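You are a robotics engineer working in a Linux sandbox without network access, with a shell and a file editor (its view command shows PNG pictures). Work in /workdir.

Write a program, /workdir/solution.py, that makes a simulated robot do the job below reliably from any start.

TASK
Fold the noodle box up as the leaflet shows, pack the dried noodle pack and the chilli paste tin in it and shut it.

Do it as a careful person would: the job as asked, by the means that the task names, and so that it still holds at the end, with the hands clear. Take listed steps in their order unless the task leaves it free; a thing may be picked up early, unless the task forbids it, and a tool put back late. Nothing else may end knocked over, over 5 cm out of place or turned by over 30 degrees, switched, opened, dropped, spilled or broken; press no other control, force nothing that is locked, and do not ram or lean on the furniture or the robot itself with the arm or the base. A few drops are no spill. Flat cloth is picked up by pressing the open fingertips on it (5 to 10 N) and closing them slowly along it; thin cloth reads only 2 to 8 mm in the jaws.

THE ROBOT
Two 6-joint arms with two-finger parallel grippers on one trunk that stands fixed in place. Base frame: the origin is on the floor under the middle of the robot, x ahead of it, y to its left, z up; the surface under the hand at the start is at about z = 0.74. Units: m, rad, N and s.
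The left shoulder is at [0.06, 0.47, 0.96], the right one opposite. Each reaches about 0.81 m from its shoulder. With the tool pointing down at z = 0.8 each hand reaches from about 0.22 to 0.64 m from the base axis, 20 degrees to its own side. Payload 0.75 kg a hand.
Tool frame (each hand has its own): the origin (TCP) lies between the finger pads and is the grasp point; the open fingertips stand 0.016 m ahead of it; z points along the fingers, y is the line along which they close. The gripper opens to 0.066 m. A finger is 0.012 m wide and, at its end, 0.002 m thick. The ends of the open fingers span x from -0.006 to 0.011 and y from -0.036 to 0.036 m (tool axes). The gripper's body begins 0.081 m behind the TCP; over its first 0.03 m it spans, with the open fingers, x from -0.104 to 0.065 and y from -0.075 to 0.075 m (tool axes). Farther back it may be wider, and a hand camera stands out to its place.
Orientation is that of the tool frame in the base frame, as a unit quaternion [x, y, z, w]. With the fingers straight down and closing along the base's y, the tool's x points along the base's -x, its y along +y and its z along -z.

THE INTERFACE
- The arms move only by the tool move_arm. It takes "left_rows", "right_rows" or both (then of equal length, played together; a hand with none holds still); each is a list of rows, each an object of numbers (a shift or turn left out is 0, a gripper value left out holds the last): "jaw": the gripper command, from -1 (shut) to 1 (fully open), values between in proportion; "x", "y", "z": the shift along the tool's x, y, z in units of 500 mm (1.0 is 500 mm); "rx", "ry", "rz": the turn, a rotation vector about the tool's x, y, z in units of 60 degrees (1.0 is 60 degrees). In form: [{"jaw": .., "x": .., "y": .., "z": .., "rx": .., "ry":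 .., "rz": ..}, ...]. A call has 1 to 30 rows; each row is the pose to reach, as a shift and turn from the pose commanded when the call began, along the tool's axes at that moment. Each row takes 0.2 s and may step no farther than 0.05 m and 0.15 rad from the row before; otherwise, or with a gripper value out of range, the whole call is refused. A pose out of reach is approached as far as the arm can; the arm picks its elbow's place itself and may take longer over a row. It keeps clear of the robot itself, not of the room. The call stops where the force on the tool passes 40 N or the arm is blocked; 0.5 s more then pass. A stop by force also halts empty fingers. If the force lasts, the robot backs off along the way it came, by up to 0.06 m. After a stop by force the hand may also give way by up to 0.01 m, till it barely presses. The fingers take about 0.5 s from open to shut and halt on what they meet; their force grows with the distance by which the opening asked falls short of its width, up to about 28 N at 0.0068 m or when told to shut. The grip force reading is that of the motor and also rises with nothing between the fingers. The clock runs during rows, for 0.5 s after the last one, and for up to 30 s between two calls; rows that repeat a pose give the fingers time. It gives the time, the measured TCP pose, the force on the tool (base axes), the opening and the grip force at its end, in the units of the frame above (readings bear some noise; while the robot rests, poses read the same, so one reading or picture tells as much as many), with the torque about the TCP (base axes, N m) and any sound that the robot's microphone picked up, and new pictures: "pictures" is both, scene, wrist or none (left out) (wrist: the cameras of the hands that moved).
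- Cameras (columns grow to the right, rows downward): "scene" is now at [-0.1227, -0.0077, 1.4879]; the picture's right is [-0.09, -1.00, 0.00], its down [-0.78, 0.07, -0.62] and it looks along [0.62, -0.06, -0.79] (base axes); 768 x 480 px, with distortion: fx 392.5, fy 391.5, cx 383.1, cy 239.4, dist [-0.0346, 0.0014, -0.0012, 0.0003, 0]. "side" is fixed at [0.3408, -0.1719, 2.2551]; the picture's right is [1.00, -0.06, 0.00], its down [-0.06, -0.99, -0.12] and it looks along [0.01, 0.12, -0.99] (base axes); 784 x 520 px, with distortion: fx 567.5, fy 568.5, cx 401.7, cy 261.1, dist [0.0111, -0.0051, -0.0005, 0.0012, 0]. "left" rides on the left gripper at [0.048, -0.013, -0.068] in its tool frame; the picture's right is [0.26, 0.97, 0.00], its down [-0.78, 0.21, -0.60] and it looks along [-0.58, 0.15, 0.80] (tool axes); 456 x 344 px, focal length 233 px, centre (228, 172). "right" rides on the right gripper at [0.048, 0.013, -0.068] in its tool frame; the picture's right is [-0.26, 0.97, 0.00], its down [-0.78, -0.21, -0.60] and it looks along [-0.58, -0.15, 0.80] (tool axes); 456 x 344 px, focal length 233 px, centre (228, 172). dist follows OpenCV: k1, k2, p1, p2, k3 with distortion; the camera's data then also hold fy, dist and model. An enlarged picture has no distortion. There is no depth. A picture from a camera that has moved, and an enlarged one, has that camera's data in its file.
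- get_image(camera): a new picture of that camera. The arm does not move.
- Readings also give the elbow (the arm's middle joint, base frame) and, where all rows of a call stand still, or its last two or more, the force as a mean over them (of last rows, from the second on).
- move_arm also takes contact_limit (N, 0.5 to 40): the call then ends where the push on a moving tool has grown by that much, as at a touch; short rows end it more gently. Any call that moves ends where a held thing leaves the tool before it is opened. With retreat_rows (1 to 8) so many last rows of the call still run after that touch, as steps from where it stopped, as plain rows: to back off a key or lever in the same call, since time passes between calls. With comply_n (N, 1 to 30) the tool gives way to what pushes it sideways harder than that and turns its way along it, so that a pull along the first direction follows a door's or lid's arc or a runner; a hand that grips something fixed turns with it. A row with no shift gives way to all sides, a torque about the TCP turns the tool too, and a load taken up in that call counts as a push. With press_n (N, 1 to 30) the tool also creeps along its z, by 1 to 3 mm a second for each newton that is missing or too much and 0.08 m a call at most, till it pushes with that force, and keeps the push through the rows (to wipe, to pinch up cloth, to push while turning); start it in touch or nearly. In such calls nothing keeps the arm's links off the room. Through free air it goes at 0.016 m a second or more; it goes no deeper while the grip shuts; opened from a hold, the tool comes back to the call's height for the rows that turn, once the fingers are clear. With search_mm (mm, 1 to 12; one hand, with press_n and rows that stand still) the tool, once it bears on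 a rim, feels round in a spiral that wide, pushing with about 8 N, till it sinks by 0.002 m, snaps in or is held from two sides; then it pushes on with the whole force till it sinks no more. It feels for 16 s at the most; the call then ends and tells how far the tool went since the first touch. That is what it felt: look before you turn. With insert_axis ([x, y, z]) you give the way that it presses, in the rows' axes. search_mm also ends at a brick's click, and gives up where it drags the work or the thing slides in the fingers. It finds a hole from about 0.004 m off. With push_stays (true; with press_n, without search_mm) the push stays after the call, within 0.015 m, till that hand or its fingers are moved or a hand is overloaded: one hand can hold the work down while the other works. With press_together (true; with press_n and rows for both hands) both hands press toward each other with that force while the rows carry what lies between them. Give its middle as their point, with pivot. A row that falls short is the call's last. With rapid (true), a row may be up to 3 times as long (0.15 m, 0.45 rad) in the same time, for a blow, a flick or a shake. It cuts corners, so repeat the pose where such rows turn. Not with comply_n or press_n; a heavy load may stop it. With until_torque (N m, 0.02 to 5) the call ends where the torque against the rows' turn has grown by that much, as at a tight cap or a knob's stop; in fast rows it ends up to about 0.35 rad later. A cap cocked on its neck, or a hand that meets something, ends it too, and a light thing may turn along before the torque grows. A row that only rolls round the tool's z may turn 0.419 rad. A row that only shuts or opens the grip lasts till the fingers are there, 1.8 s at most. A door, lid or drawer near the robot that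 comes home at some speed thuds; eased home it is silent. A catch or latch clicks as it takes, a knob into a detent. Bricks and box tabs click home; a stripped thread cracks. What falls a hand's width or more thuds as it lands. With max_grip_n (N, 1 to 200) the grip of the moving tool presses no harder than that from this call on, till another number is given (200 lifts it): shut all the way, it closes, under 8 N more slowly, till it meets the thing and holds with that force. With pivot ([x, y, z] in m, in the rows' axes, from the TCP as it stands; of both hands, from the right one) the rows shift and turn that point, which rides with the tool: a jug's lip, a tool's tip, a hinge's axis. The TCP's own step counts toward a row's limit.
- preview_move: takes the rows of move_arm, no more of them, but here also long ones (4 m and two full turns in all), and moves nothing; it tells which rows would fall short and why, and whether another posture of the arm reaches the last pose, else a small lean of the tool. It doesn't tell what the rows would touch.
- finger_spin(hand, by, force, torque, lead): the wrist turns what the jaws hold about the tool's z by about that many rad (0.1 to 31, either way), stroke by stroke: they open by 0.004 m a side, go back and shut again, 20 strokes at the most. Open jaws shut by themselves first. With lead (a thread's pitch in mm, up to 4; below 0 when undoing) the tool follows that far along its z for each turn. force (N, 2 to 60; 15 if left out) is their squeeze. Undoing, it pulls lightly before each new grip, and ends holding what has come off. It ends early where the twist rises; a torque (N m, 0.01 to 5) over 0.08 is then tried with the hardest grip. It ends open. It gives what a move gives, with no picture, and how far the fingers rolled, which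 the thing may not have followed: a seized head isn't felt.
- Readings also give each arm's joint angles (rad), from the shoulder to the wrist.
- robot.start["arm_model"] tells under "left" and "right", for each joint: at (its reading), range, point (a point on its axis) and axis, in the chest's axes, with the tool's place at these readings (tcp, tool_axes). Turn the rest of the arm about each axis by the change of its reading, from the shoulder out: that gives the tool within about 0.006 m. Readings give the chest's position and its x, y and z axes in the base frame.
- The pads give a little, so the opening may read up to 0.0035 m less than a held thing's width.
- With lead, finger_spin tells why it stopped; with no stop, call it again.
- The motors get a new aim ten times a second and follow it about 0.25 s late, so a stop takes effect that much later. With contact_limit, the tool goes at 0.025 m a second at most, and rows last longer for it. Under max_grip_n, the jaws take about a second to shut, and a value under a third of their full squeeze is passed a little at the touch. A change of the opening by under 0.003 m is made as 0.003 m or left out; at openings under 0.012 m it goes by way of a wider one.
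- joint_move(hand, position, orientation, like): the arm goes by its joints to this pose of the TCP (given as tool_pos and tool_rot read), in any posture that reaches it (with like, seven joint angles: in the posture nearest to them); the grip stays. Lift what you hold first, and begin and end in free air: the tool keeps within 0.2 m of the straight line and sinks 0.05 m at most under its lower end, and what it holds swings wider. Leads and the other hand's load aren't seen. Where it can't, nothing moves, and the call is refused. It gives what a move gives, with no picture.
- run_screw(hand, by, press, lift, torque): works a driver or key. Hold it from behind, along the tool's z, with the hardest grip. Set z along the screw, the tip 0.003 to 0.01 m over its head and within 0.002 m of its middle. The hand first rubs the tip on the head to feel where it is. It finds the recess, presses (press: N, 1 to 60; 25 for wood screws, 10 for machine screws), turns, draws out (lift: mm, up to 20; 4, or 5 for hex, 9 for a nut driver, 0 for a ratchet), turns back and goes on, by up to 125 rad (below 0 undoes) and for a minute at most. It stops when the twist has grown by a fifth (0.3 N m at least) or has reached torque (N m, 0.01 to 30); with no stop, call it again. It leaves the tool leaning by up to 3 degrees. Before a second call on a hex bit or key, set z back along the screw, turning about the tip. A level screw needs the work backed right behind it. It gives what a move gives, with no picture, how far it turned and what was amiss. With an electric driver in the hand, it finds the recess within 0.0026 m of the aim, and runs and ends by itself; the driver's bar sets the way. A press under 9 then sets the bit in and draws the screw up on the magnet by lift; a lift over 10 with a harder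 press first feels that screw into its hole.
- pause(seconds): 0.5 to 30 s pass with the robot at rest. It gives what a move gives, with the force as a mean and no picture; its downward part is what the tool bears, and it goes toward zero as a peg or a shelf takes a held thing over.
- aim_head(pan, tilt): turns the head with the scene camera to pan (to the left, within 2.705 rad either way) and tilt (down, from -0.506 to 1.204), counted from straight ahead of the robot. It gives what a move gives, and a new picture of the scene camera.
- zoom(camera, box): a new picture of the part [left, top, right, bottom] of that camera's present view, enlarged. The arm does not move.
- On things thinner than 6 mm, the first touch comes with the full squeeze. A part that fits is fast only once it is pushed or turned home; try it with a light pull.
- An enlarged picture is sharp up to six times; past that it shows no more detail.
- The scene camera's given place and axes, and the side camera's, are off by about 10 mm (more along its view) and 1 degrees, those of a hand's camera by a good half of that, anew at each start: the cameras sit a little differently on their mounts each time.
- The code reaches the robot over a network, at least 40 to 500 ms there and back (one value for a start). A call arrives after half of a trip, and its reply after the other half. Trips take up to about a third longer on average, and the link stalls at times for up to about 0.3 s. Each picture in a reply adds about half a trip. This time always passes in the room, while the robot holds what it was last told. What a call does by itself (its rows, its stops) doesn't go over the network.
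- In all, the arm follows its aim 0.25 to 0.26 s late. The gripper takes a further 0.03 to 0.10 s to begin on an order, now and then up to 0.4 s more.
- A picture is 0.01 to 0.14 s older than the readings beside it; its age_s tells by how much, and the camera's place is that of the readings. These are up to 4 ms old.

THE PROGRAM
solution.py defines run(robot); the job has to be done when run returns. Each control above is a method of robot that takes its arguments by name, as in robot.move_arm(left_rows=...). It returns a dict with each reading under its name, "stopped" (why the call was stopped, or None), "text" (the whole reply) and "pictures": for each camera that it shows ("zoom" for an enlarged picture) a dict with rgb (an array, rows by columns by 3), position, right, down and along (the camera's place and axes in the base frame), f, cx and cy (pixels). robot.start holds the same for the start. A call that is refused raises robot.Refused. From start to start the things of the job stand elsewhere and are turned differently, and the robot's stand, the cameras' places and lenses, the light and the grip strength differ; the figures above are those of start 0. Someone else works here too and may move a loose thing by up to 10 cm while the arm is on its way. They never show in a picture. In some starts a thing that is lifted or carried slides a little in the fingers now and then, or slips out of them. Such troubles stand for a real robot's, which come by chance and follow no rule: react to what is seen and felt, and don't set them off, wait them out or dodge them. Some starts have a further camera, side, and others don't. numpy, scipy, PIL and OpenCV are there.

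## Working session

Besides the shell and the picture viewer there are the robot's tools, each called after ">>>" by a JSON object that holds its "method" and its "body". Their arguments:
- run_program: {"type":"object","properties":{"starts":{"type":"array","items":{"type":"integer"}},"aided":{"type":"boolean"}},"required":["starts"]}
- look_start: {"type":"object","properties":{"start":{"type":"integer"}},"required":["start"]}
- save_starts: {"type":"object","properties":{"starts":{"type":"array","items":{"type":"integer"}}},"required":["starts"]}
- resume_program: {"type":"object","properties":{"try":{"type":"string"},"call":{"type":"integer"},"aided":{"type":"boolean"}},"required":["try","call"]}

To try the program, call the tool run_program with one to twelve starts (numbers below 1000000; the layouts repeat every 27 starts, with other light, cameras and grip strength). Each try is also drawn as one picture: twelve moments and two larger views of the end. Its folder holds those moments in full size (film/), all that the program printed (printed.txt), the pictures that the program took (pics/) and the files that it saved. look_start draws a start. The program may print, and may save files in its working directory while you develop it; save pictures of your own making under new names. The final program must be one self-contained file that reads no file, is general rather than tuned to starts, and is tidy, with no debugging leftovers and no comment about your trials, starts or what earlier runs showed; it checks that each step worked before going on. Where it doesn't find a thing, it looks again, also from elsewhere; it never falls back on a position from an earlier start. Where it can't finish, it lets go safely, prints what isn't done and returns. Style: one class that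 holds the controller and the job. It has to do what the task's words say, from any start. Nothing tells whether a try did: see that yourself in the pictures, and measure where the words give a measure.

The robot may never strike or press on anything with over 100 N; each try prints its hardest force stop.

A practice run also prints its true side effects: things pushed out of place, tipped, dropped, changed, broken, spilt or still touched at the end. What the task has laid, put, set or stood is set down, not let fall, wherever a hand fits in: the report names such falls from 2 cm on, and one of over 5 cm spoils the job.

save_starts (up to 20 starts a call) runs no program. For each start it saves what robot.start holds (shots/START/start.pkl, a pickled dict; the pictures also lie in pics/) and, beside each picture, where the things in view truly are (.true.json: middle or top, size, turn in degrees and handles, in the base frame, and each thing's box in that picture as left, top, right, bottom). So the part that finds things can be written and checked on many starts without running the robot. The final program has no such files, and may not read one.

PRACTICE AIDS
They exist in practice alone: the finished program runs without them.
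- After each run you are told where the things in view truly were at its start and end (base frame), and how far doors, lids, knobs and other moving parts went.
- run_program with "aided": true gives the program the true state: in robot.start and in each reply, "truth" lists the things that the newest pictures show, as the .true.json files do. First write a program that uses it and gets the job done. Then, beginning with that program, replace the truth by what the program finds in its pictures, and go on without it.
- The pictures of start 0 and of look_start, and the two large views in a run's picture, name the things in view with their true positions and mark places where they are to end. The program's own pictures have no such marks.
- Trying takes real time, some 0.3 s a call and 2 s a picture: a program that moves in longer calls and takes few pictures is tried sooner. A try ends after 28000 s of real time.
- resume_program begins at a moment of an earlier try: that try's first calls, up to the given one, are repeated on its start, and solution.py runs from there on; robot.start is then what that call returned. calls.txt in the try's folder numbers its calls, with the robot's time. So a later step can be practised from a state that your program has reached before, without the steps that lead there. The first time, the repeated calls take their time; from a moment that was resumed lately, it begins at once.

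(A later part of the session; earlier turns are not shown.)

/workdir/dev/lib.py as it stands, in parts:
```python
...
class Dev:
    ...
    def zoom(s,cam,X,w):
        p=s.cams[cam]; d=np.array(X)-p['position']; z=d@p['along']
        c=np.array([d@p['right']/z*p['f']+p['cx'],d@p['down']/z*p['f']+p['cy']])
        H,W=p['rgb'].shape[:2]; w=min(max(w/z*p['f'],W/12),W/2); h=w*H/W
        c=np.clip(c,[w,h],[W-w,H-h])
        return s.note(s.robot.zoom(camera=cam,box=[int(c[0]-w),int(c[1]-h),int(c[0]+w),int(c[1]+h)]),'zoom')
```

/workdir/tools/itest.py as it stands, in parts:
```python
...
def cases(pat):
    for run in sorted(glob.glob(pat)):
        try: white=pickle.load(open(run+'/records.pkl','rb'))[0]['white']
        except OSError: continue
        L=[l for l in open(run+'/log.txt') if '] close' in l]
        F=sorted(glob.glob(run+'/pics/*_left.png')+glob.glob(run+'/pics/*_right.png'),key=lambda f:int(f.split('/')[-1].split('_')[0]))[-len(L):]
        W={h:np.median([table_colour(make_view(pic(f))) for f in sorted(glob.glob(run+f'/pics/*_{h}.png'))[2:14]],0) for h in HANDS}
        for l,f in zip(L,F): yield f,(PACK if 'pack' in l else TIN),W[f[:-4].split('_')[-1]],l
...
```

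View /workdir/runs/062_start110/film.png

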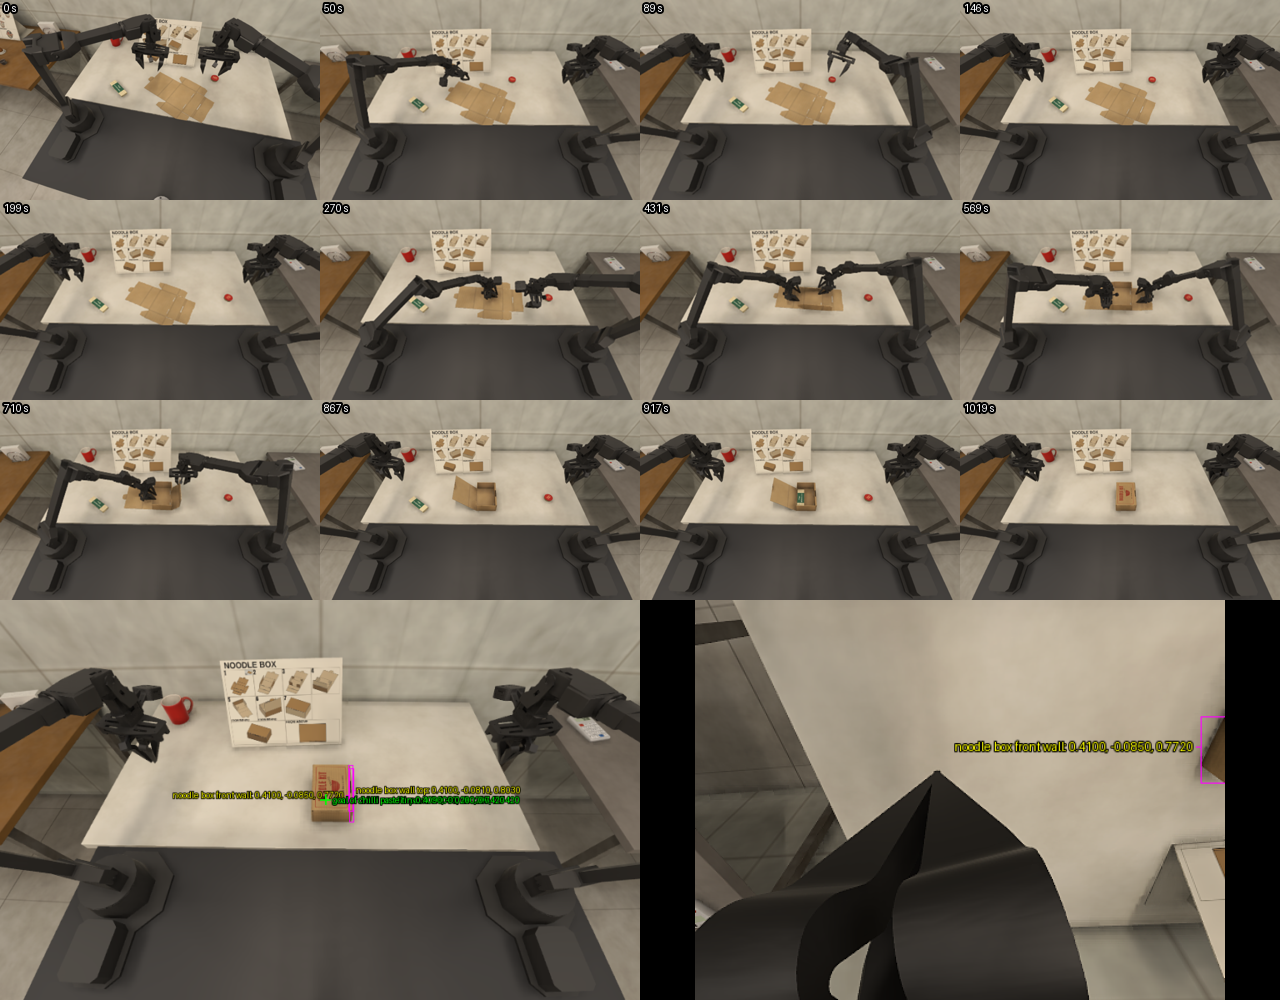

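View /workdir/tmp/leaf.png

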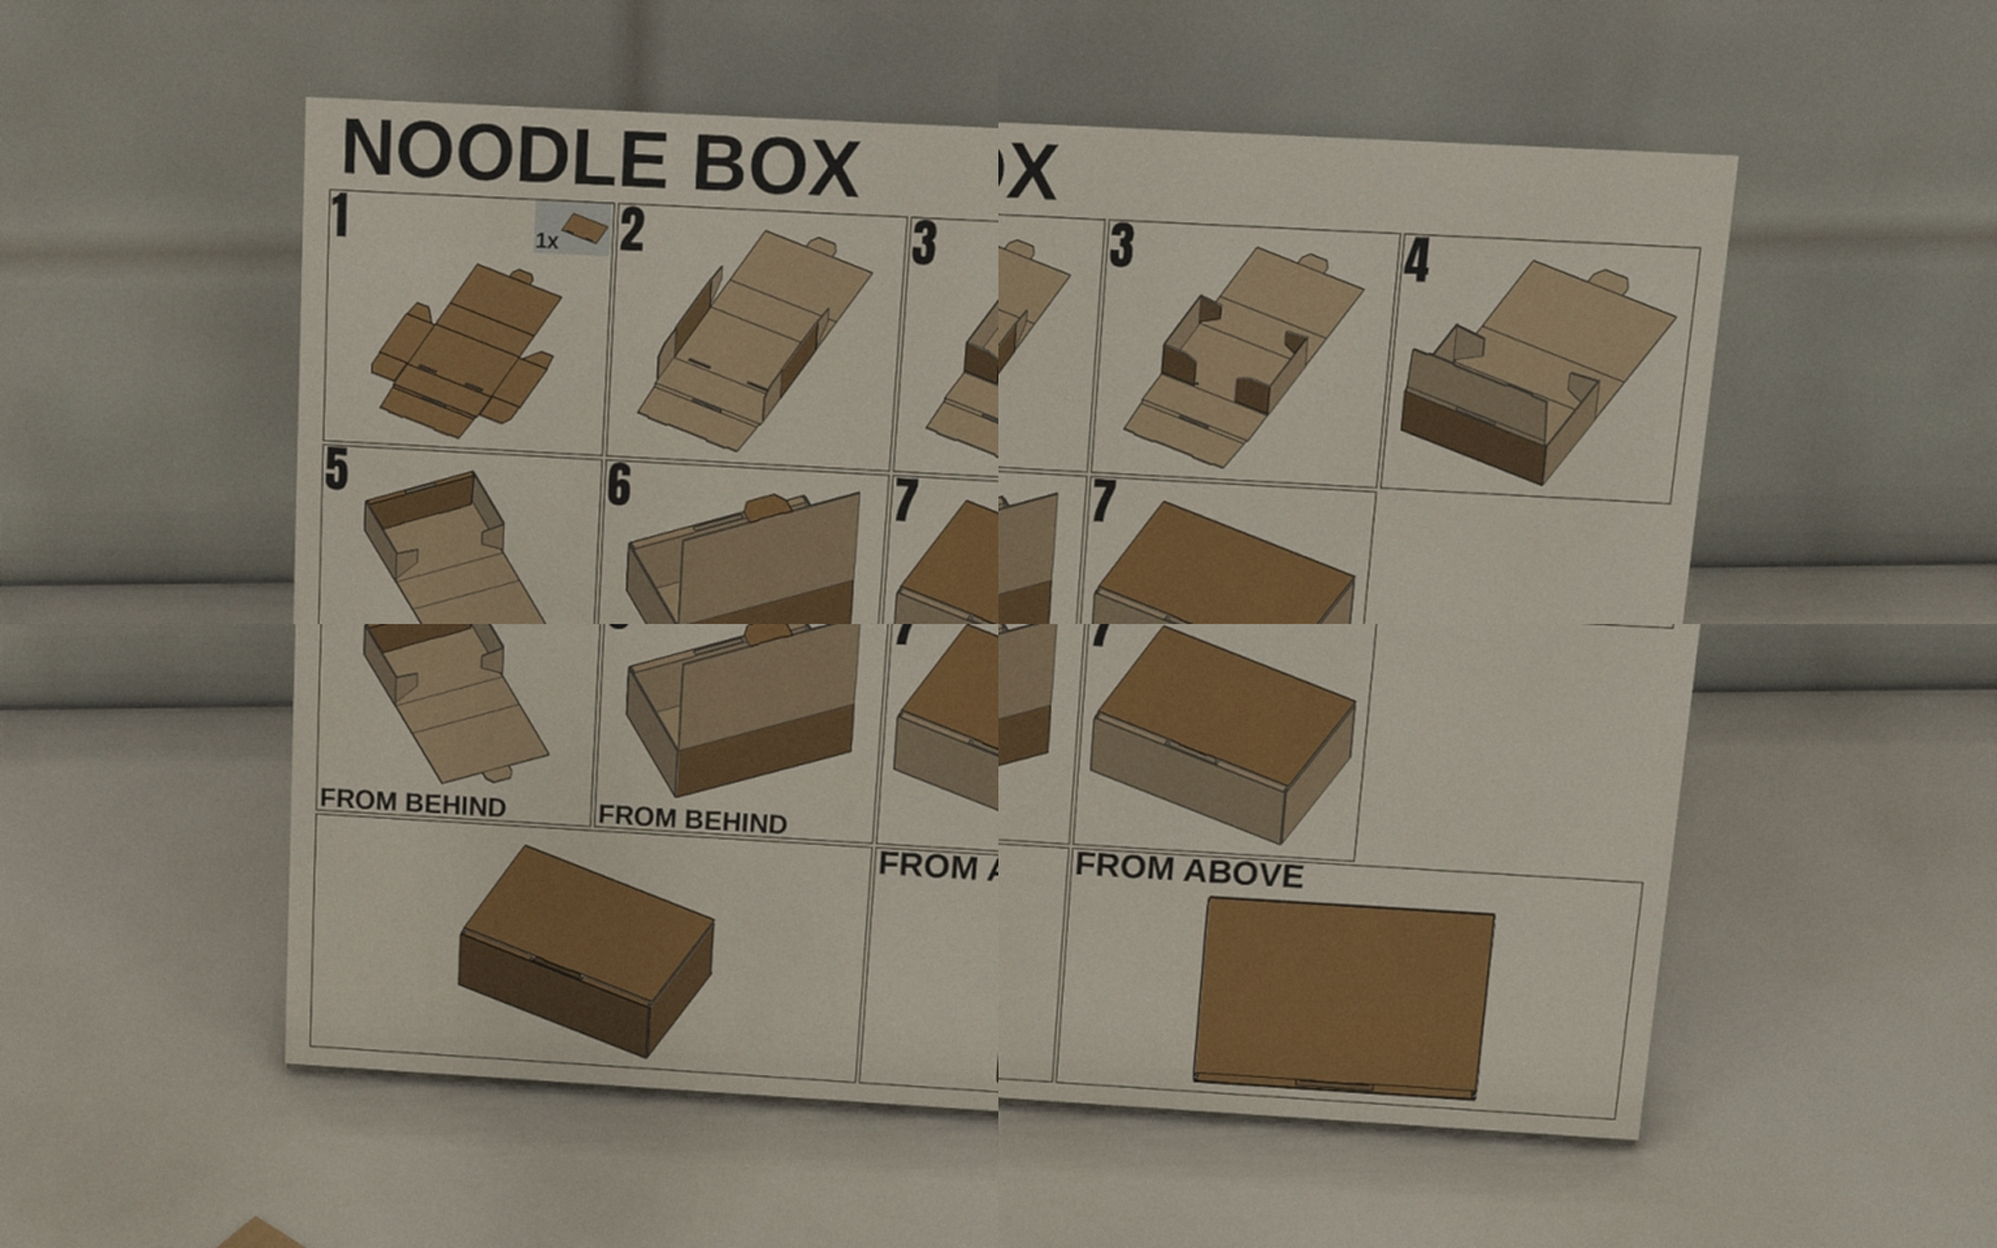

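```bash
cd /workdir; python3 - <<'E'
import glob,cv2,numpy as np
tiles=[]
for d in sorted(glob.glob('runs/062_start*')):
    z=sorted(glob.glob(d+'/pics/*zoom*.png')+glob.glob(d+'/pics/*zoom*.jpg'))
    im=cv2.resize(cv2.imread(z[-1]),(384,240)); cv2.putText(im,d[-3:],(4,18),0,0.6,(0,0,255),2); tiles.append(im)
cv2.imwrite('tmp/ends.jpg',np.vstack([np.hstack(tiles[i:i+4]) for i in range(0,12,4)]))
E
grep -n -i "slip\|slid\|left the tool" runs/062_start*/calls.txt | head; head -c 600 runs/062_start110/calls.txt
```

```text
1 1.8 s joint_move
2 3.9 s joint_move
3 5.4 s aim_head
4 6.6 s zoom
5 7.4 s get_image
6 11.7 s joint_move
7 13.1 s pause
8 13.5 s get_image
9 15.9 s joint_move
10 17.3 s pause
11 17.8 s get_image
12 20.4 s joint_move
13 21.8 s pause
14 22.3 s get_image
15 24.8 s joint_move
16 26.3 s pause
17 26.8 s get_image
18 29.0 s joint_move
19 30.4 s pause
20 30.9 s get_image
21 33.3 s joint_move
22 34.7 s pause
23 35.2 s get_image
24 38.2 s joint_move
25 39.7 s pause
26 40.1 s get_image
27 43.4 s joint_move
28 44.8 s pause
29 45.3 s get_image
30 48.2 s joint_move
31 49.7 s pause
32 50.1 s get_image
33 52
```

View /workdir/tmp/ends.jpg

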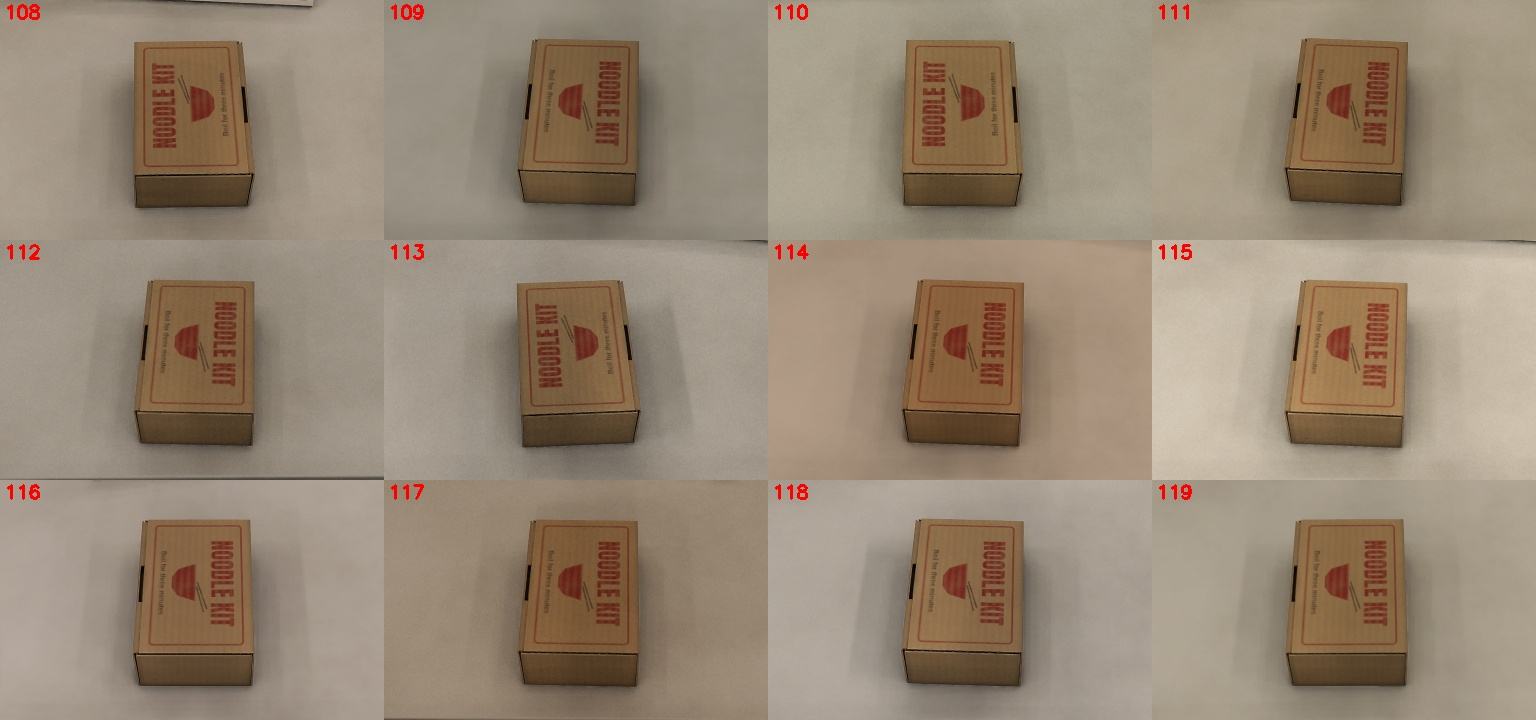

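```bash
cd /workdir; grep -h "held" runs/059_start*/log.txt runs/060_start*/log.txt | sed 's/.*close \(.\).*held/\1/' | tr '\n' ' '; echo; grep -c "left the tool" runs/059_start*/log.txt runs/060_start*/log.txt | tr '\n' ' ' | sed 's/runs\///g; s/\/log.txt//g'; echo; python3 - <<'E'
import glob,cv2,numpy as np
tiles=[]
for s in (81,84,87,85,105):
    d=f'runs/061_start{s}'
    z=sorted(glob.glob(d+'/pics/*zoom*'))
    z=[f for f in z if not f.endswith('json')]
    print(s,len(z),z[-1])
    im=cv2.resize(cv2.imread(z[-1]),(576,360)); cv2.putText(im,str(s),(4,18),0,0.6,(0,0,255),2); tiles.append(im)
tiles.append(0*im)
cv2.imwrite('tmp/ends.jpg',np.vstack([np.hstack(tiles[i:i+3]) for i in range(0,6,3)]))
E
```

```text
   TXT 245 stopped in row 5 (right hand): the held thing left the tool; the commanded pose is now the measured one    TXT 246 stopped in row 4 (right hand): the held thing left the tool; the commanded pose is now the measured one    TXT 252 stopped in row 8 (left hand): the held thing left the tool; the commanded pose is now the measured one    TXT 253 stopped in row 1 (left hand): the held thing left the tool; the commanded pose is now the measured one    TXT 251 stopped in row 3 (right hand): the held thing left the tool; the commanded pose is now the measured one    TXT 252 stopped in row 5 (right hand): the held thing left the tool; the commanded pose is now the measured one    TXT 253 stopped in row 1 (right hand): the held thing left the tool; the commanded pose is now the measured one    TXT 282 stopped in row 7 (left hand): the held thing left the tool; the commanded pose is now the measured one    TXT 273 stopped in row 6 (right hand): the held thing left the tool; the commanded pose is now the measured one    TXT 268 stopped in row 8 (left hand): the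 held thing left the tool; the commanded pose is now the measured one    TXT 270 stopped in row 6 (left hand): the held thing left the tool; the commanded pose is now the measured one    TXT 267 stopped in row 6 (left hand): the held thing left the tool; the commanded pose is now the measured one    TXT 268 stopped in row 4 (left hand): the held thing left the tool; the commanded pose is now the measured one    TXT 251 stopped in row 7 (left hand): the held thing left the tool; the commanded pose is now the measured one    TXT 253 stopped in row 3 (left hand): the held thing left the tool; the commanded pose is now the measured one    TXT 263 stopped in row 4 (left hand): the held thing left the tool; the commanded pose is now the measured one    TXT 265 stopped in row 2 (left hand): the held thing left the tool; the commanded pose is now the measured one    TXT 256 stopped in row 6 (left hand): the held thing left the tool; the commanded pose is now the measured one    TXT 262 stopped in row 4 (right hand): the held thing left the tool; the commanded pose is now the measured one    TXT 263 stopped in row 6 (right hand): the held thing left the tool; the commanded pose is now the measured one    TXT 236 stopped in row 8 (left hand): the held thing left the tool; the commanded pose is now the measured one    TXT 238 stopped in row 6 (left hand): the held thing left the tool; the commanded pose is now the measured one    TXT 270 stopped in row 6 (left hand): the held thing left the tool; the commanded pose is now the measured one    TXT 236 stopped in row 6 (left hand): the held thing left the tool; the commanded pose is now the measured one    TXT 296 stopped in row 6 (left hand): the held thing left the tool; the commanded pose is now the measured one    TXT 297 stopped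 in row 1 (left hand): the held thing left the tool; the commanded pose is now the measured one    TXT 250 stopped in row 6 (left hand): the held thing left the tool; the commanded pose is now the measured one    TXT 288 stopped in row 6 (left hand): the held thing left the tool; the commanded pose is now the measured one    TXT 258 stopped in row 8 (left hand): the held thing left the tool; the commanded pose is now the measured one    TXT 260 stopped in row 4 (left hand): the held thing left the tool; the commanded pose is now the measured one    TXT 261 stopped in row 6 (left hand): the held thing left the tool; the commanded pose is now the measured one    TXT 262 stopped in row 1 (left hand): the held thing left the tool; the commanded pose is now the measured one    TXT 264 stopped in row 6 (left hand): the held thing left the tool; the commanded pose is now the measured one    TXT 266 stopped in row 8 (left hand): the held thing left the tool; the commanded pose is now the measured one    TXT 261 stopped in row 5 (left hand): the held thing left the tool; the commanded pose is now the measured one    TXT 249 stopped in row 8 (left hand): the held thing left the tool; the commanded pose is now the measured one    TXT 251 stopped in row 4 (left hand): the held thing left the tool; the commanded pose is now the measured one    TXT 252 stopped in row 4 (left hand): the held thing left the tool; the commanded pose is now the measured one    TXT 253 stopped in row 1 (left hand): the held thing left the tool; the commanded pose is now the measured one    TXT 240 stopped in row 8 (left hand): the held thing left the tool; the commanded pose is now the measured one    TXT 243 stopped in row 4 (left hand): the held thing left the tool; the commanded pose is now the measured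 one    TXT 260 stopped in row 8 (left hand): the held thing left the tool; the commanded pose is now the measured one    TXT 262 stopped in row 5 (left hand): the held thing left the tool; the commanded pose is now the measured one    TXT 263 stopped in row 2 (left hand): the held thing left the tool; the commanded pose is now the measured one 
059_start54:2 059_start55:2 059_start56:3 059_start57:1 059_start59:1 059_start61:2 059_start63:2 059_start70:2 059_start71:2 059_start75:1 059_start76:2 059_start79:2 060_start58:1 060_start60:1 060_start62:2 060_start64:1 060_start65:1 060_start66:4 060_start67:1 060_start68:1 060_start69:1 060_start72:4 060_start73:2 060_start74:3 
81 88 runs/061_start81/pics/451_zoom.png
84 54 runs/061_start84/pics/430_zoom.png
87 44 runs/061_start87/pics/372_zoom.png
85 68 runs/061_start85/pics/466_zoom.png
105 67 runs/061_start105/pics/578_zoom.png
```

View /workdir/tmp/ends.jpg

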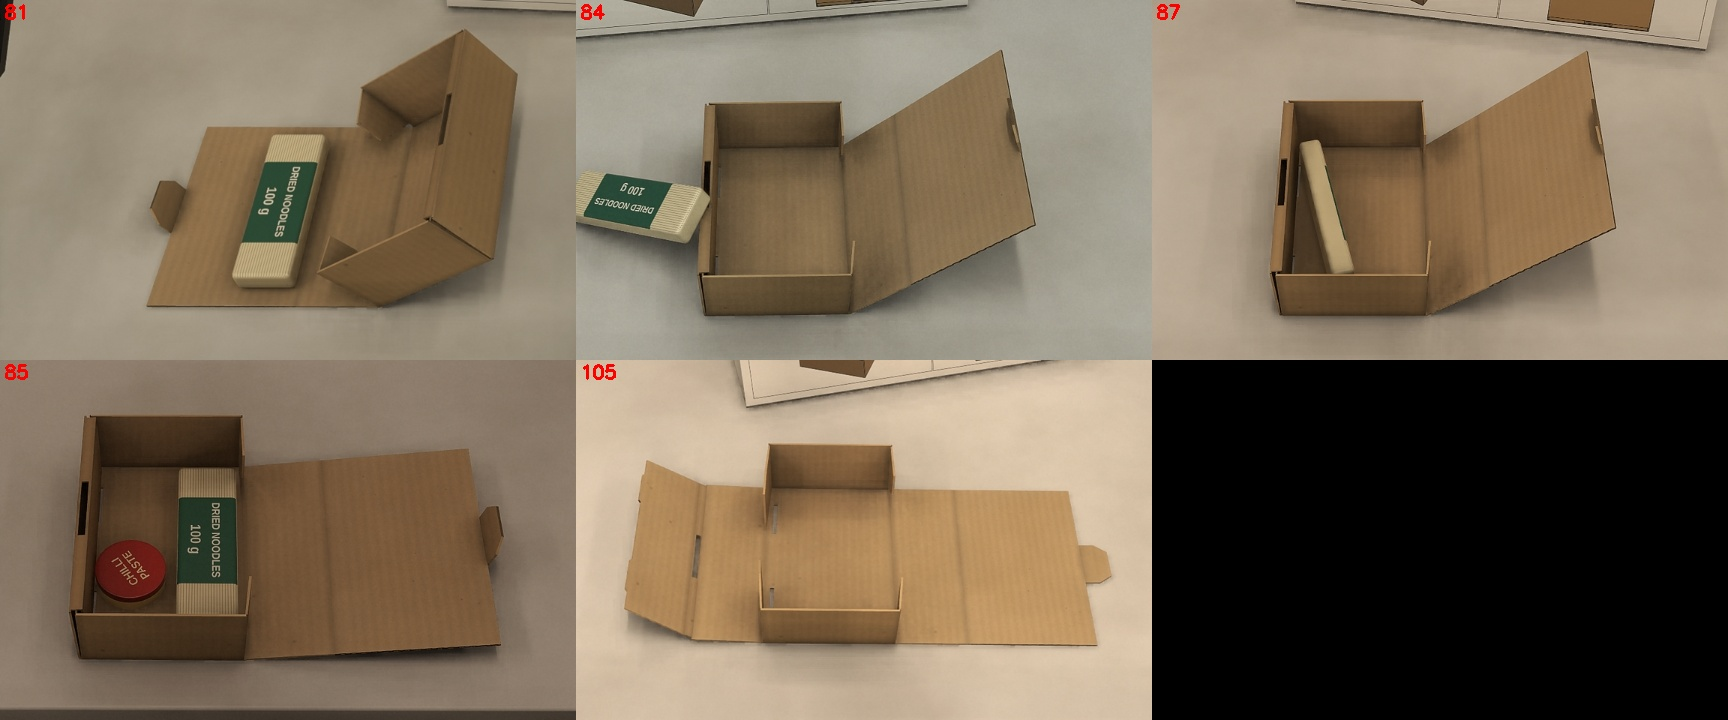

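```bash
cd /workdir; python3 - <<'E'
import glob,re,collections
for d in sorted(glob.glob('runs/059_start*')+glob.glob('runs/060_start*')):
    out=[]
    for l in open(d+'/log.txt'):
        m=re.search(r'OBS (\w+):\d+ .*err \S+ \S+ \S+ (.*) moved (\d+) q(\S+)',l)
        if m and m[1] in('lift_near_side','lift_far_side','raise_side','fold_ears','fold_front','raise_lid'):
            out.append(','.join(re.findall(r'(\S+=)\S+\((\S+)\)',m[2]) and [a+b for a,b in re.findall(r'(\S+=)\S+\((\S+)\)',m[2])]))
    print(d[-2:],' '.join(out).replace('=',''))
E
```

```text
54 S+12 S+87 S-19,S+87 S-88 F+87 F-88 B+83 B-87 FW43,WT41,IW3 FW90,WT86,IW96 TG68 BW45
55 S+13 S+87 S-18,S+87 S-88 F+87 F-88 B+84 B-86 FW44,WT40,IW4 FW87,WT88,IW93 TG67 BW45
56 S+12 S+87 S-19,S+87 S-88 F+87 F-87 B+86 B-87 FW43,WT38,IW6 FW87,WT88,IW93 TG67 BW44
57 S+0 S+13 S+86 S-18,S+87 S-88 F+88 F-88 B+86 B-89 FW44,WT36,IW7 FW88,WT86,IW95 TG68 BW45
59 S+0 S+13 S+87 S-19,S+87 S-89 F+88 F-88 B+86 B-88 FW43,WT39,IW6 FW88,WT88,IW93 TG67 BW45
61 S+13 S+87 S-19,S+87 S-87 F+88 F-86 B+86 B-89 FW43,WT34,IW8 FW87,WT87,IW94 TG67 BW45
63 S+12 S+86 S-18,S+86 S-88 F+88 F-88 B+85 B-87 FW43,WT42,IW4 FW87,WT88,IW93 TG68 BW44
70 S+12 S+86 S-18,S+86 S-89 F+88 F-87 B+87 B-87 FW44,WT40,IW5 FW87,WT88,IW93 TG67 BW45
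71 S+1 S+13 S+87 S-18,S+87 S-89 F+87 F-88 B+86 B-88 FW44,WT37,IW7 FW89,WT86,IW95 TG67 BW45
75 S+12 S+85 S-18,S+85 S-88 F+88 F-87 B+84 B-89 FW43,WT40,IW4 FW87,WT89,IW92 TG67 BW45
76 S+13 S+88 S-18,S+88 S-87 F+88 F-88 B+84 B-88 FW43,WT39,IW4 FW88,WT87,IW94 TG67 BW44
79 S+13 S+86 S-18,S+86 S-88 F+88 F-88 B+85 B-87 FW44,WT38,IW4 FW89,WT86,IW95 TG68 BW45
58 S+12 S+86 S-18,S+86 S-88 F+88 F-88 B+86 B-89 FW44,WT36,IW6 FW89,WT87,IW94 TG67 BW45
60 S+12 S+85 S-18,S+85 S-88 F+88 F-88 B+84 B-87 FW44,WT39,IW5 FW89,WT86,IW95 TG67 BW45
62 S+0 S+0 S+0 S+12 S+87 S-18,S+87 S-87 F+88 F-88 B+84 B-84 FW43,WT38,IW6 FW87,WT88,IW93 TG67 BW45
64 S+11 S+86 S-18,S+86 S-88 F+87 F-88 B+86 B-86 FW44,WT39,IW5 FW89,WT87,IW94 TG67 BW45
65 S+0 S+0 S+0 S+12 S+87 S-18,S+87 S-88 F+87 F-88 B+86 B-85 FW44,WT39,IW6 FW87,WT87,IW94 TG67 BW45
66 S+13 S+86 S-19,S+86 S-89 F+88 F-87 B+85 B-85 FW44,WT37,IW6 FW88,WT88,IW94 TG67 BW44
67 S+13 S+86 S-18,S+86 S-88 F+88 F-88 B+83 B-88 FW43,WT40,IW5 FW88,WT87,IW94 TG67 BW45
68 S+12 S+85 S-17,S+85 S-88 F+88 F-88 B+86 B-88 FW44,WT38,IW4 FW89,WT88,IW94 TG68 BW44
69 S+0 S+12 S+86 S-18,S+86 S-88 F+88 F-88 B+82 B-89 FW44,WT40,IW4 FW87,WT87,IW94 TG68 BW45
72 S+11 S+86 S-18,S+86 S-89 F+88 F-88 B+84 B-88 FW43,WT39,IW6 FW88,WT89,IW92 TG68 BW45
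73 S+13 S+87 S-18,S+87 S-88 F+88 F-88 B+85 B-86 FW43,WT40,IW4 FW89,WT88,IW94 TG68 BW45
74 S+13 S+87 S-19,S+86 S-88 F+88 F-88 B+84 B-89 FW44,WT38,IW6 FW87,WT88,IW93 TG67 BW45
```

```bash
cd /workdir; awk '/STAGE 10/{f=1} f' runs/061_start94/log.txt | cut -c1-170; cat runs/061_start94/printed.txt
```

```text
[339] STAGE 10 shutting the lid
[340] close dried noodle pack at [-3. 32.] err [1.7 0.1] 0.1 z 0.751 tilt 0 
[341] OBS is_shut:1306 1.5s err 0.1 0.7 0.1  moved 0 q0.90
[342] tuck_tongue:1272 l -10 -133 119.7 e 3 -1 -3 g30 r -1 276 126.1 e -1 2 -2 g10 |box 0 1 0.1  F 9 6
[343] OBS check_unmoved:866 1.7s err 0.1 0.7 0.1  moved 0 q0.90
[344] tuck_tongue:1274 l -11 -95 47.9 e 1 0 -3 g30 |box 0 1 0.1  F 10 4
[345] tuck_tongue:1275 r 2 207 83.9 e 2 1 -3 g10 |box 0 1 0.1  F 10 6
[347] tuck_tongue:1276 r -2 -14 93.1 e -2 4 -6 g10 |box 0 -21 0.1 B-=90 B+=90 BW=90 LID=66 F 6 10
[350] OBS tuck_tongue:1280 1.9s err 0.1 0.2 -0.0 LID=67(66) moved 21 q0.92
[351] tuck_tongue:1281 l -11 -84 59.6 e 1 7 -1 g30 r -2 7 93.2 e -2 3 -6 g10 |box 0 0 -0.0  F 10 8
[352] tuck_tongue:1283 r -3 -23 74.8 e -3 2 -1 g10 |box -2 -18 -0.3 LID=87 TG=84 F 8 11
[353] tuck_tongue:1284 l -11 -162 98.8 e 1 -0 -4 g30 |box -2 -18 -0.3  F 9 10
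[354] press_lid:1292 l 13 -130 107.1 e 1 -0 -3 g0 |box -2 -18 -0.2  F 3 9
[357] OBS press_lid:1293 2.0s err 0.1 0.8 -0.1 LID=88(88) moved 19 q0.88
[358] press_lid:1294 l 16 -37 68.8 e 4 1 -1 g0 |box 0 -0 0.1 B-=91 WT=90 IW=91 LID=90 TG=82 F 19 7
[359] leave_lid:1301 r 1 267 207.6 e 1 -1 -3 g10 |box 0 -0 0.1 B-=90 F 18 9
[360] press_lid:1296 l 14 -129 106.2 e 2 1 -4 g0 |box 0 -0 0.1  F 9 7
[361] rest:598 l 88 -351 259.2 e 2 1 -1 g0 r 79 488 260.0 e 1 0 -0 g10 |box 0 -0 0.1  F 5 6
[363] close dried noodle pack None 
[364] OBS is_shut:1309 0.8s err 0.2 0.1 -0.2 LID=4(90) moved 0 q0.85
RECOVER the lid does not stay shut
[365] OBS recover:1536 0.3s err 0.2 -0.0 -0.2  moved 0 q0.80
[365] STAGE 10 shutting the lid
[366] close dried noodle pack None 
[367] OBS is_shut:1309 0.9s err 0.1 0.1 -0.1 LID=4(90) moved 0 q0.85
[368] take_wall:934 l -6 -59 108.9 e -0 -2 -2 g40 |box 0 0 -0.1  F 7 2
[369] OBS check_unmoved:866 0.3s err 0.2 -0.0 -0.2  moved 0 q0.78
   TXT 370 stopped in row 7 (left hand): the force on the tool passed its limit at 40 N (the readings are from after the stop); the commanded pose is now the measured one
[370] take_wall:936 l -14 -42 66.0 e 0 0 0 g26 |box -9 8 -1.1 F-=92 F+=92 B-=89 B+=89 FW=90 WT=92 IW=89 BW=89 LID=91 TG=80 F 3 1
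RECOVER a move was stopped: stopped in row 7 (left hand): the force on the tool passed its limit at 40 N (the readings are from after the stop); the commanded pose is now
[371] withdraw:612 l -4 -49 101.8 e 1 -4 -3 g36 |box -9 12 -1.1  F 10 1
[372] withdraw:614 l -4 -47 128.4 e 1 -3 -2 g36 |box -9 12 -1.1  F 5 1
[374] OBS recover:1536 0.3s err -0.4 -1.0 -0.2  moved 15 q0.76
[374] STAGE 10 shutting the lid
[375] close dried noodle pack None 
[376] OBS is_shut:1309 0.9s err -0.5 -1.4 -0.2 LID=90(91) moved 0 q0.92
[297] 7 BW=43 LID=1 TG=68
INJECT badtuck
While shutting the lid: the lid does not stay shut
While shutting the lid: a move was stopped: stopped in row 7 (left hand): the force on the tool passed its limit at 40 N (the readings are from after the stop); the commanded pose is now the measured one
The box is folded, packed and shut.
```

```bash
cd /workdir; grep -h "OBS \(is_shut\|tuck_tongue\|press_lid\).*LID" runs/059_start*/log.txt runs/06[01]_start*/log.txt | sed 's/.*OBS \(.\).*err \(\S*\) \(\S*\) \(\S*\) \(.*\) moved.* q/\1 \2 \3 \5 /' | sort | awk '{printf "%s | ", $0}' | sed 's/LID=//g'; echo; cat tools/ttest.py; awk '/STAGE 2/{f=1} /STAGE 3/{f=0} f' runs/060_start62/log.txt | grep "prise\|OBS lift" | cut -c1-130 | sed -n '1,10p;31,40p'
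```

```text
i -0.0 0.3 90(90) 0.95 | i -0.1 -0.1 90(90) 0.90 | i -0.1 -0.1 90(90) 0.93 | i -0.3 0.1 90(90) 0.91 | i -0.4 -0.3 90(90) 0.91 | i -0.5 -1.4 90(91) 0.92 | i -0.6 -0.2 90(90) 0.90 | i -0.7 -0.0 91(90) 0.92 | i 0.0 0.3 90(90) 0.91 | i 0.1 -0.4 90(90) 0.97 | i 0.1 0.1 4(90) 0.85 | i 0.2 -0.2 90(90) 0.92 | i 0.2 0.1 4(90) 0.85 | i 0.2 0.3 90(90) 0.93 | i 0.3 -0.1 90(90) 0.97 | i 0.3 -0.3 90(90) 0.91 | i 0.3 0.5 90(90) 0.95 | i 0.4 0.1 90(90) 0.91 | i 0.4 0.1 90(90) 0.92 | i 0.5 -0.1 90(90) 0.89 | i 0.5 -0.2 90(90) 0.91 | i 0.5 -0.5 90(90) 0.94 | i 0.5 -0.8 90(90) 0.89 | i 0.6 -0.3 90(90) 0.93 | i 0.6 0.3 90(90) 0.93 | i 0.6 0.5 90(90) 0.92 | i 0.7 -0.3 90(90) 0.95 | i 0.7 -0.7 90(90) 0.89 | i 0.8 -0.7 90(90) 0.95 | i 0.8 0.0 90(90) 0.91 | i 0.8 0.2 90(90) 0.91 | i 0.9 0.2 90(90) 0.90 | p -0.0 -0.1 88(88) 0.86 | p -0.0 0.9 85(89) 0.82 | p -0.2 -0.3 89(88) 0.86 | p -0.3 0.2 94(90) 0.91 | p -0.3 0.5 90(89) 0.94 | p -0.8 0.2 89(88) 0.86 | p 0.1 0.3 89(88) 0.92 | p 0.1 0.8 88(88) 0.88 | p 0.2 -0.0 90(89) 0.94 | p 0.2 0.2 90(90) 0.85 | p 0.3 0.2 90(89) 0.86 | p 0.3 0.6 87(86) 0.89 | p 0.4 -0.1 89(89) 0.80 | p 0.4 -0.1 90(89) 0.85 | p 0.4 0.3 89(89) 0.86 | p 0.5 -0.6 90(89) 0.85 | p 0.5 0.4 76(87) 0.89 | p 0.5 0.7 87(87) 0.89 | p 0.5 0.7 89(89) 0.85 | p 0.6 0.5 88(88) 0.82 | p 0.6 0.7 76(88) 0.83 | p 0.7 -0.4 88(87) 0.89 | p 0.7 -0.5 90(89) 0.87 | p 0.7 0.3 79(89) 0.84 | p 0.8 -0.5 90(89) 0.94 | p 0.8 0.4 88(89) 0.81 | p 0.8 0.9 89(89) 0.91 | p 0.9 -0.1 84(88) 0.88 | p 0.9 0.2 89(89) 0.92 | p 1.0 0.0 94(90) 0.86 | t -0.2 0.5 72(71) 0.93 | t -0.2 1.1 70(70) 0.93 | t -0.3 -0.0 73(72) 0.92 | t -0.3 -0.1 71(70) 0.94 | t -0.3 0.0 73(72) 0.91 | t -0.5 0.6 72(72) 0.91 | t -0.6 1.0 72(71) 0.92 | t 0.0 -0.3 73(73) 0.97 | t 0.0 -0.4 70(70) 0.97 | t 0.0 0.8 72(72) 0.93 | t 0.1 -0.1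 73(72) 0.92 | t 0.1 0.2 67(66) 0.92 | t 0.1 0.6 73(73) 0.92 | t 0.2 -0.2 74(73) 0.93 | t 0.3 -0.1 73(72) 0.97 | t 0.3 0.2 73(73) 0.92 | t 0.3 1.1 72(72) 0.93 | t 0.4 -0.2 73(72) 0.92 | t 0.5 0.8 73(72) 0.92 | t 0.6 0.6 73(72) 0.97 | t 0.6 0.9 72(72) 0.97 | t 0.7 0.1 72(72) 0.93 | t 0.7 0.3 73(72) 0.95 | t 0.7 0.3 73(72) 0.97 | t 0.7 0.8 73(72) 0.92 | t 0.9 -0.3 73(72) 0.91 | t 0.9 0.6 73(72) 0.93 | t 0.9 0.8 72(72) 0.94 | t 1.0 0.3 72(72) 0.95 | t 1.2 0.2 72(72) 0.88 | 
"""ttest.py run... : replays observe() on recorded zooms."""
import sys,time; sys.path.insert(0,'/workdir/tools')
from recs import *
from multiprocessing import Pool
SH={'side-':'S-','side+':'S+','front ear-':'F-','front ear+':'F+','back ear-':'B-','back ear+':'B+','front':'FW','top':'WT','inner':'IW','back':'BW','lid':'LID','tongue':'TG'}
def one(r):
    J=job_of(r); v=view_of(r); t=time.time(); rng=np.random.default_rng(r['n']); J.box=J.box+rng.uniform(-1,1,3)*[.008,.008,.03]
    e=r['expected'] or {n:J.folds[n] for n in ['back','lid'] if 5<J.folds['back']<80}
    if J.folds['front']>80: J.folds.update(LOCKED)
    if e.get('front')==43: e=dict(front=43,top=38,inner=5)
    if e.get('front')==89 and r['folds']['front']<70: e=dict(front=51,top=57,inner=60)
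    q=J.measure(v,e); d=J.local(np.array([*r['box'][:2],TABLE_Z]))
    return dict(run=r['run'],i=r['i'],tag=r['tag'],q=q,d=np.array([d[0],d[1],wrap(r['box'][2]-J.box[2])/DEG]),A={n:(J.folds[n],r['folds'][n]) for n in e},t=time.time()-t,box=J.box,folds=J.folds,tilt=r['tilt'])
if __name__=='__main__':
    R=[]
    for run in sys.argv[1:]:
        X=records(run); last=None; k=0
        for i,r in enumerate(X):
            r['i']=i; key=(r['tag'],str(r['expected']),round(sum(r['prior'].values())/30)); k=k+1 if key==last else 0; last=key
            if not r['tilt']>2 and k<2 and not(r['expected'] and len(r['expected'])>5) and i<110: R.append(r)
    O=Pool(2).map(one,R); pickle.dump(O,open('tmp/tt.pkl','wb'))
    D=np.array([o['d'] for o in O]); print(len(O),'median |err|',np.median(abs(D),0).round(2),'95%',np.percentile(abs(D),95,0).round(2),'q 5%',np.percentile([o['q'] for o in O],[1,5,50]).round(2),'time',max(o['t'] for o in O))
    E={}
    for o in O:
        for n,(a,b) in o['A'].items(): E.setdefault(SH[n]+('hi' if b>60 else 'lo'),[]).append(a-b)
    print(' '.join(f"{k}:{len(v)}:{np.median(v):.1f}/{np.abs(v).max():.0f}" for k,v in sorted(E.items())))
    bad=[o for o in O if o['q']<0.65 or abs(o['d'][:2]).max()>2.5 or abs(o['d'][2])>1.3 or any(abs(a-b)>4 for n,(a,b) in o['A'].items() if n not in('top','inner'))]
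    print('bad',len(bad))
    for o in bad[:25]: print(o['run'],o['i'],o['tag'],'q%.2f'%o['q'],o['d'].round(1),' '.join(f"{SH[n]}={a:.0f}({b:.0f})" for n,(a,b) in o['A'].items()),o['tilt'] or '')
[113] prise:963 l 130 -13 109.6 e -1 -1 2 g66 |box 0 0 -0.1  F 7 20
[114] prise:965 l 131 -13 8.2 e 1 -2 0 g66 |box 0 0 -0.1  F 13 19
[115] prise:969 l 123 -18 8.3 e 16 11 0 g66 |box -1 0 -0.5  F 7 18
[116] prise:970 l 122 -22 14.2 e 15 7 -2 g66 |box -1 1 -0.5 S+=6 F 9 17
[117] prise:971 l 132 -15 10.6 e 1 -2 -1 g66 |box -1 1 -0.5 S+=0.4 F 5 18
[118] prise:965 l 130 -10 8.7 e -1 1 1 g66 |box -1 1 -0.5  F 7 17
[119] prise:969 l 122 -15 8.3 e 16 11 -0 g66 |box -1 1 -0.5  F 7 16
[120] prise:970 l 122 -18 13.3 e 16 8 -3 g66 |box -2 1 -0.8 S+=5 F 10 17
[121] prise:971 l 98 -24 40.8 e 0 1 0 g66 |box -2 1 -0.8 S+=0.0 F 7 17
[124] OBS lift_near_side:996 1.0s err 0.5 0.3 -0.2 S+=-0(0) moved 2 q0.95
[152] prise:963 l 131 -10 108.6 e 0 2 1 g66 |box 0 0 -0.1  F 7 17
[153] prise:965 l 131 -12 8.3 e 1 -1 1 g66 |box 0 1 -0.1  F 12 17
[154] prise:969 l 124 -17 8.3 e 16 12 -0 g66 |box 0 1 -0.1  F 7 17
[155] prise:970 l 123 -20 13.4 e 15 8 -3 g66 |box -1 1 -0.4 S+=5 F 9 17
[156] prise:971 l 132 -13 11.2 e 1 -1 -0 g66 |box -1 1 -0.1 S+=0.7 F 3 18
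[157] prise:965 l 131 -11 8.4 e 1 0 1 g66 |box -1 1 -0.1  F 12 16
[158] prise:969 l 123 -17 8.2 e 15 10 -0 g66 |box -1 1 -0.1  F 6 17
[159] prise:970 l 122 -19 14.6 e 14 8 -2 g66 |box -2 1 -0.4 S+=7 F 9 17
[160] prise:971 l 113 -19 40.4 e 13 8 0 g66 |box -2 1 -0.4 S+=33 F 8 17
[163] OBS lift_near_side:996 0.6s err -0.1 0.1 -0.1 S+=14(12) moved 2 q0.84
```

```bash
cd /workdir; ls runs/061_start94/pics | tail -8; python3 -c "
import cv2,glob
z=sorted(f for f in glob.glob('runs/061_start94/pics/*zoom.png'))
cv2.imwrite('tmp/g.png',cv2.resize(cv2.imread(z[-5]),None,fx=.8,fy=.8)); print(z[-5])"
```

```text
416_zoom.json
416_zoom.png
421_zoom.json
421_zoom.png
422_zoom.json
422_zoom.png
423_zoom.json
423_zoom.png
runs/061_start94/pics/414_zoom.png
```

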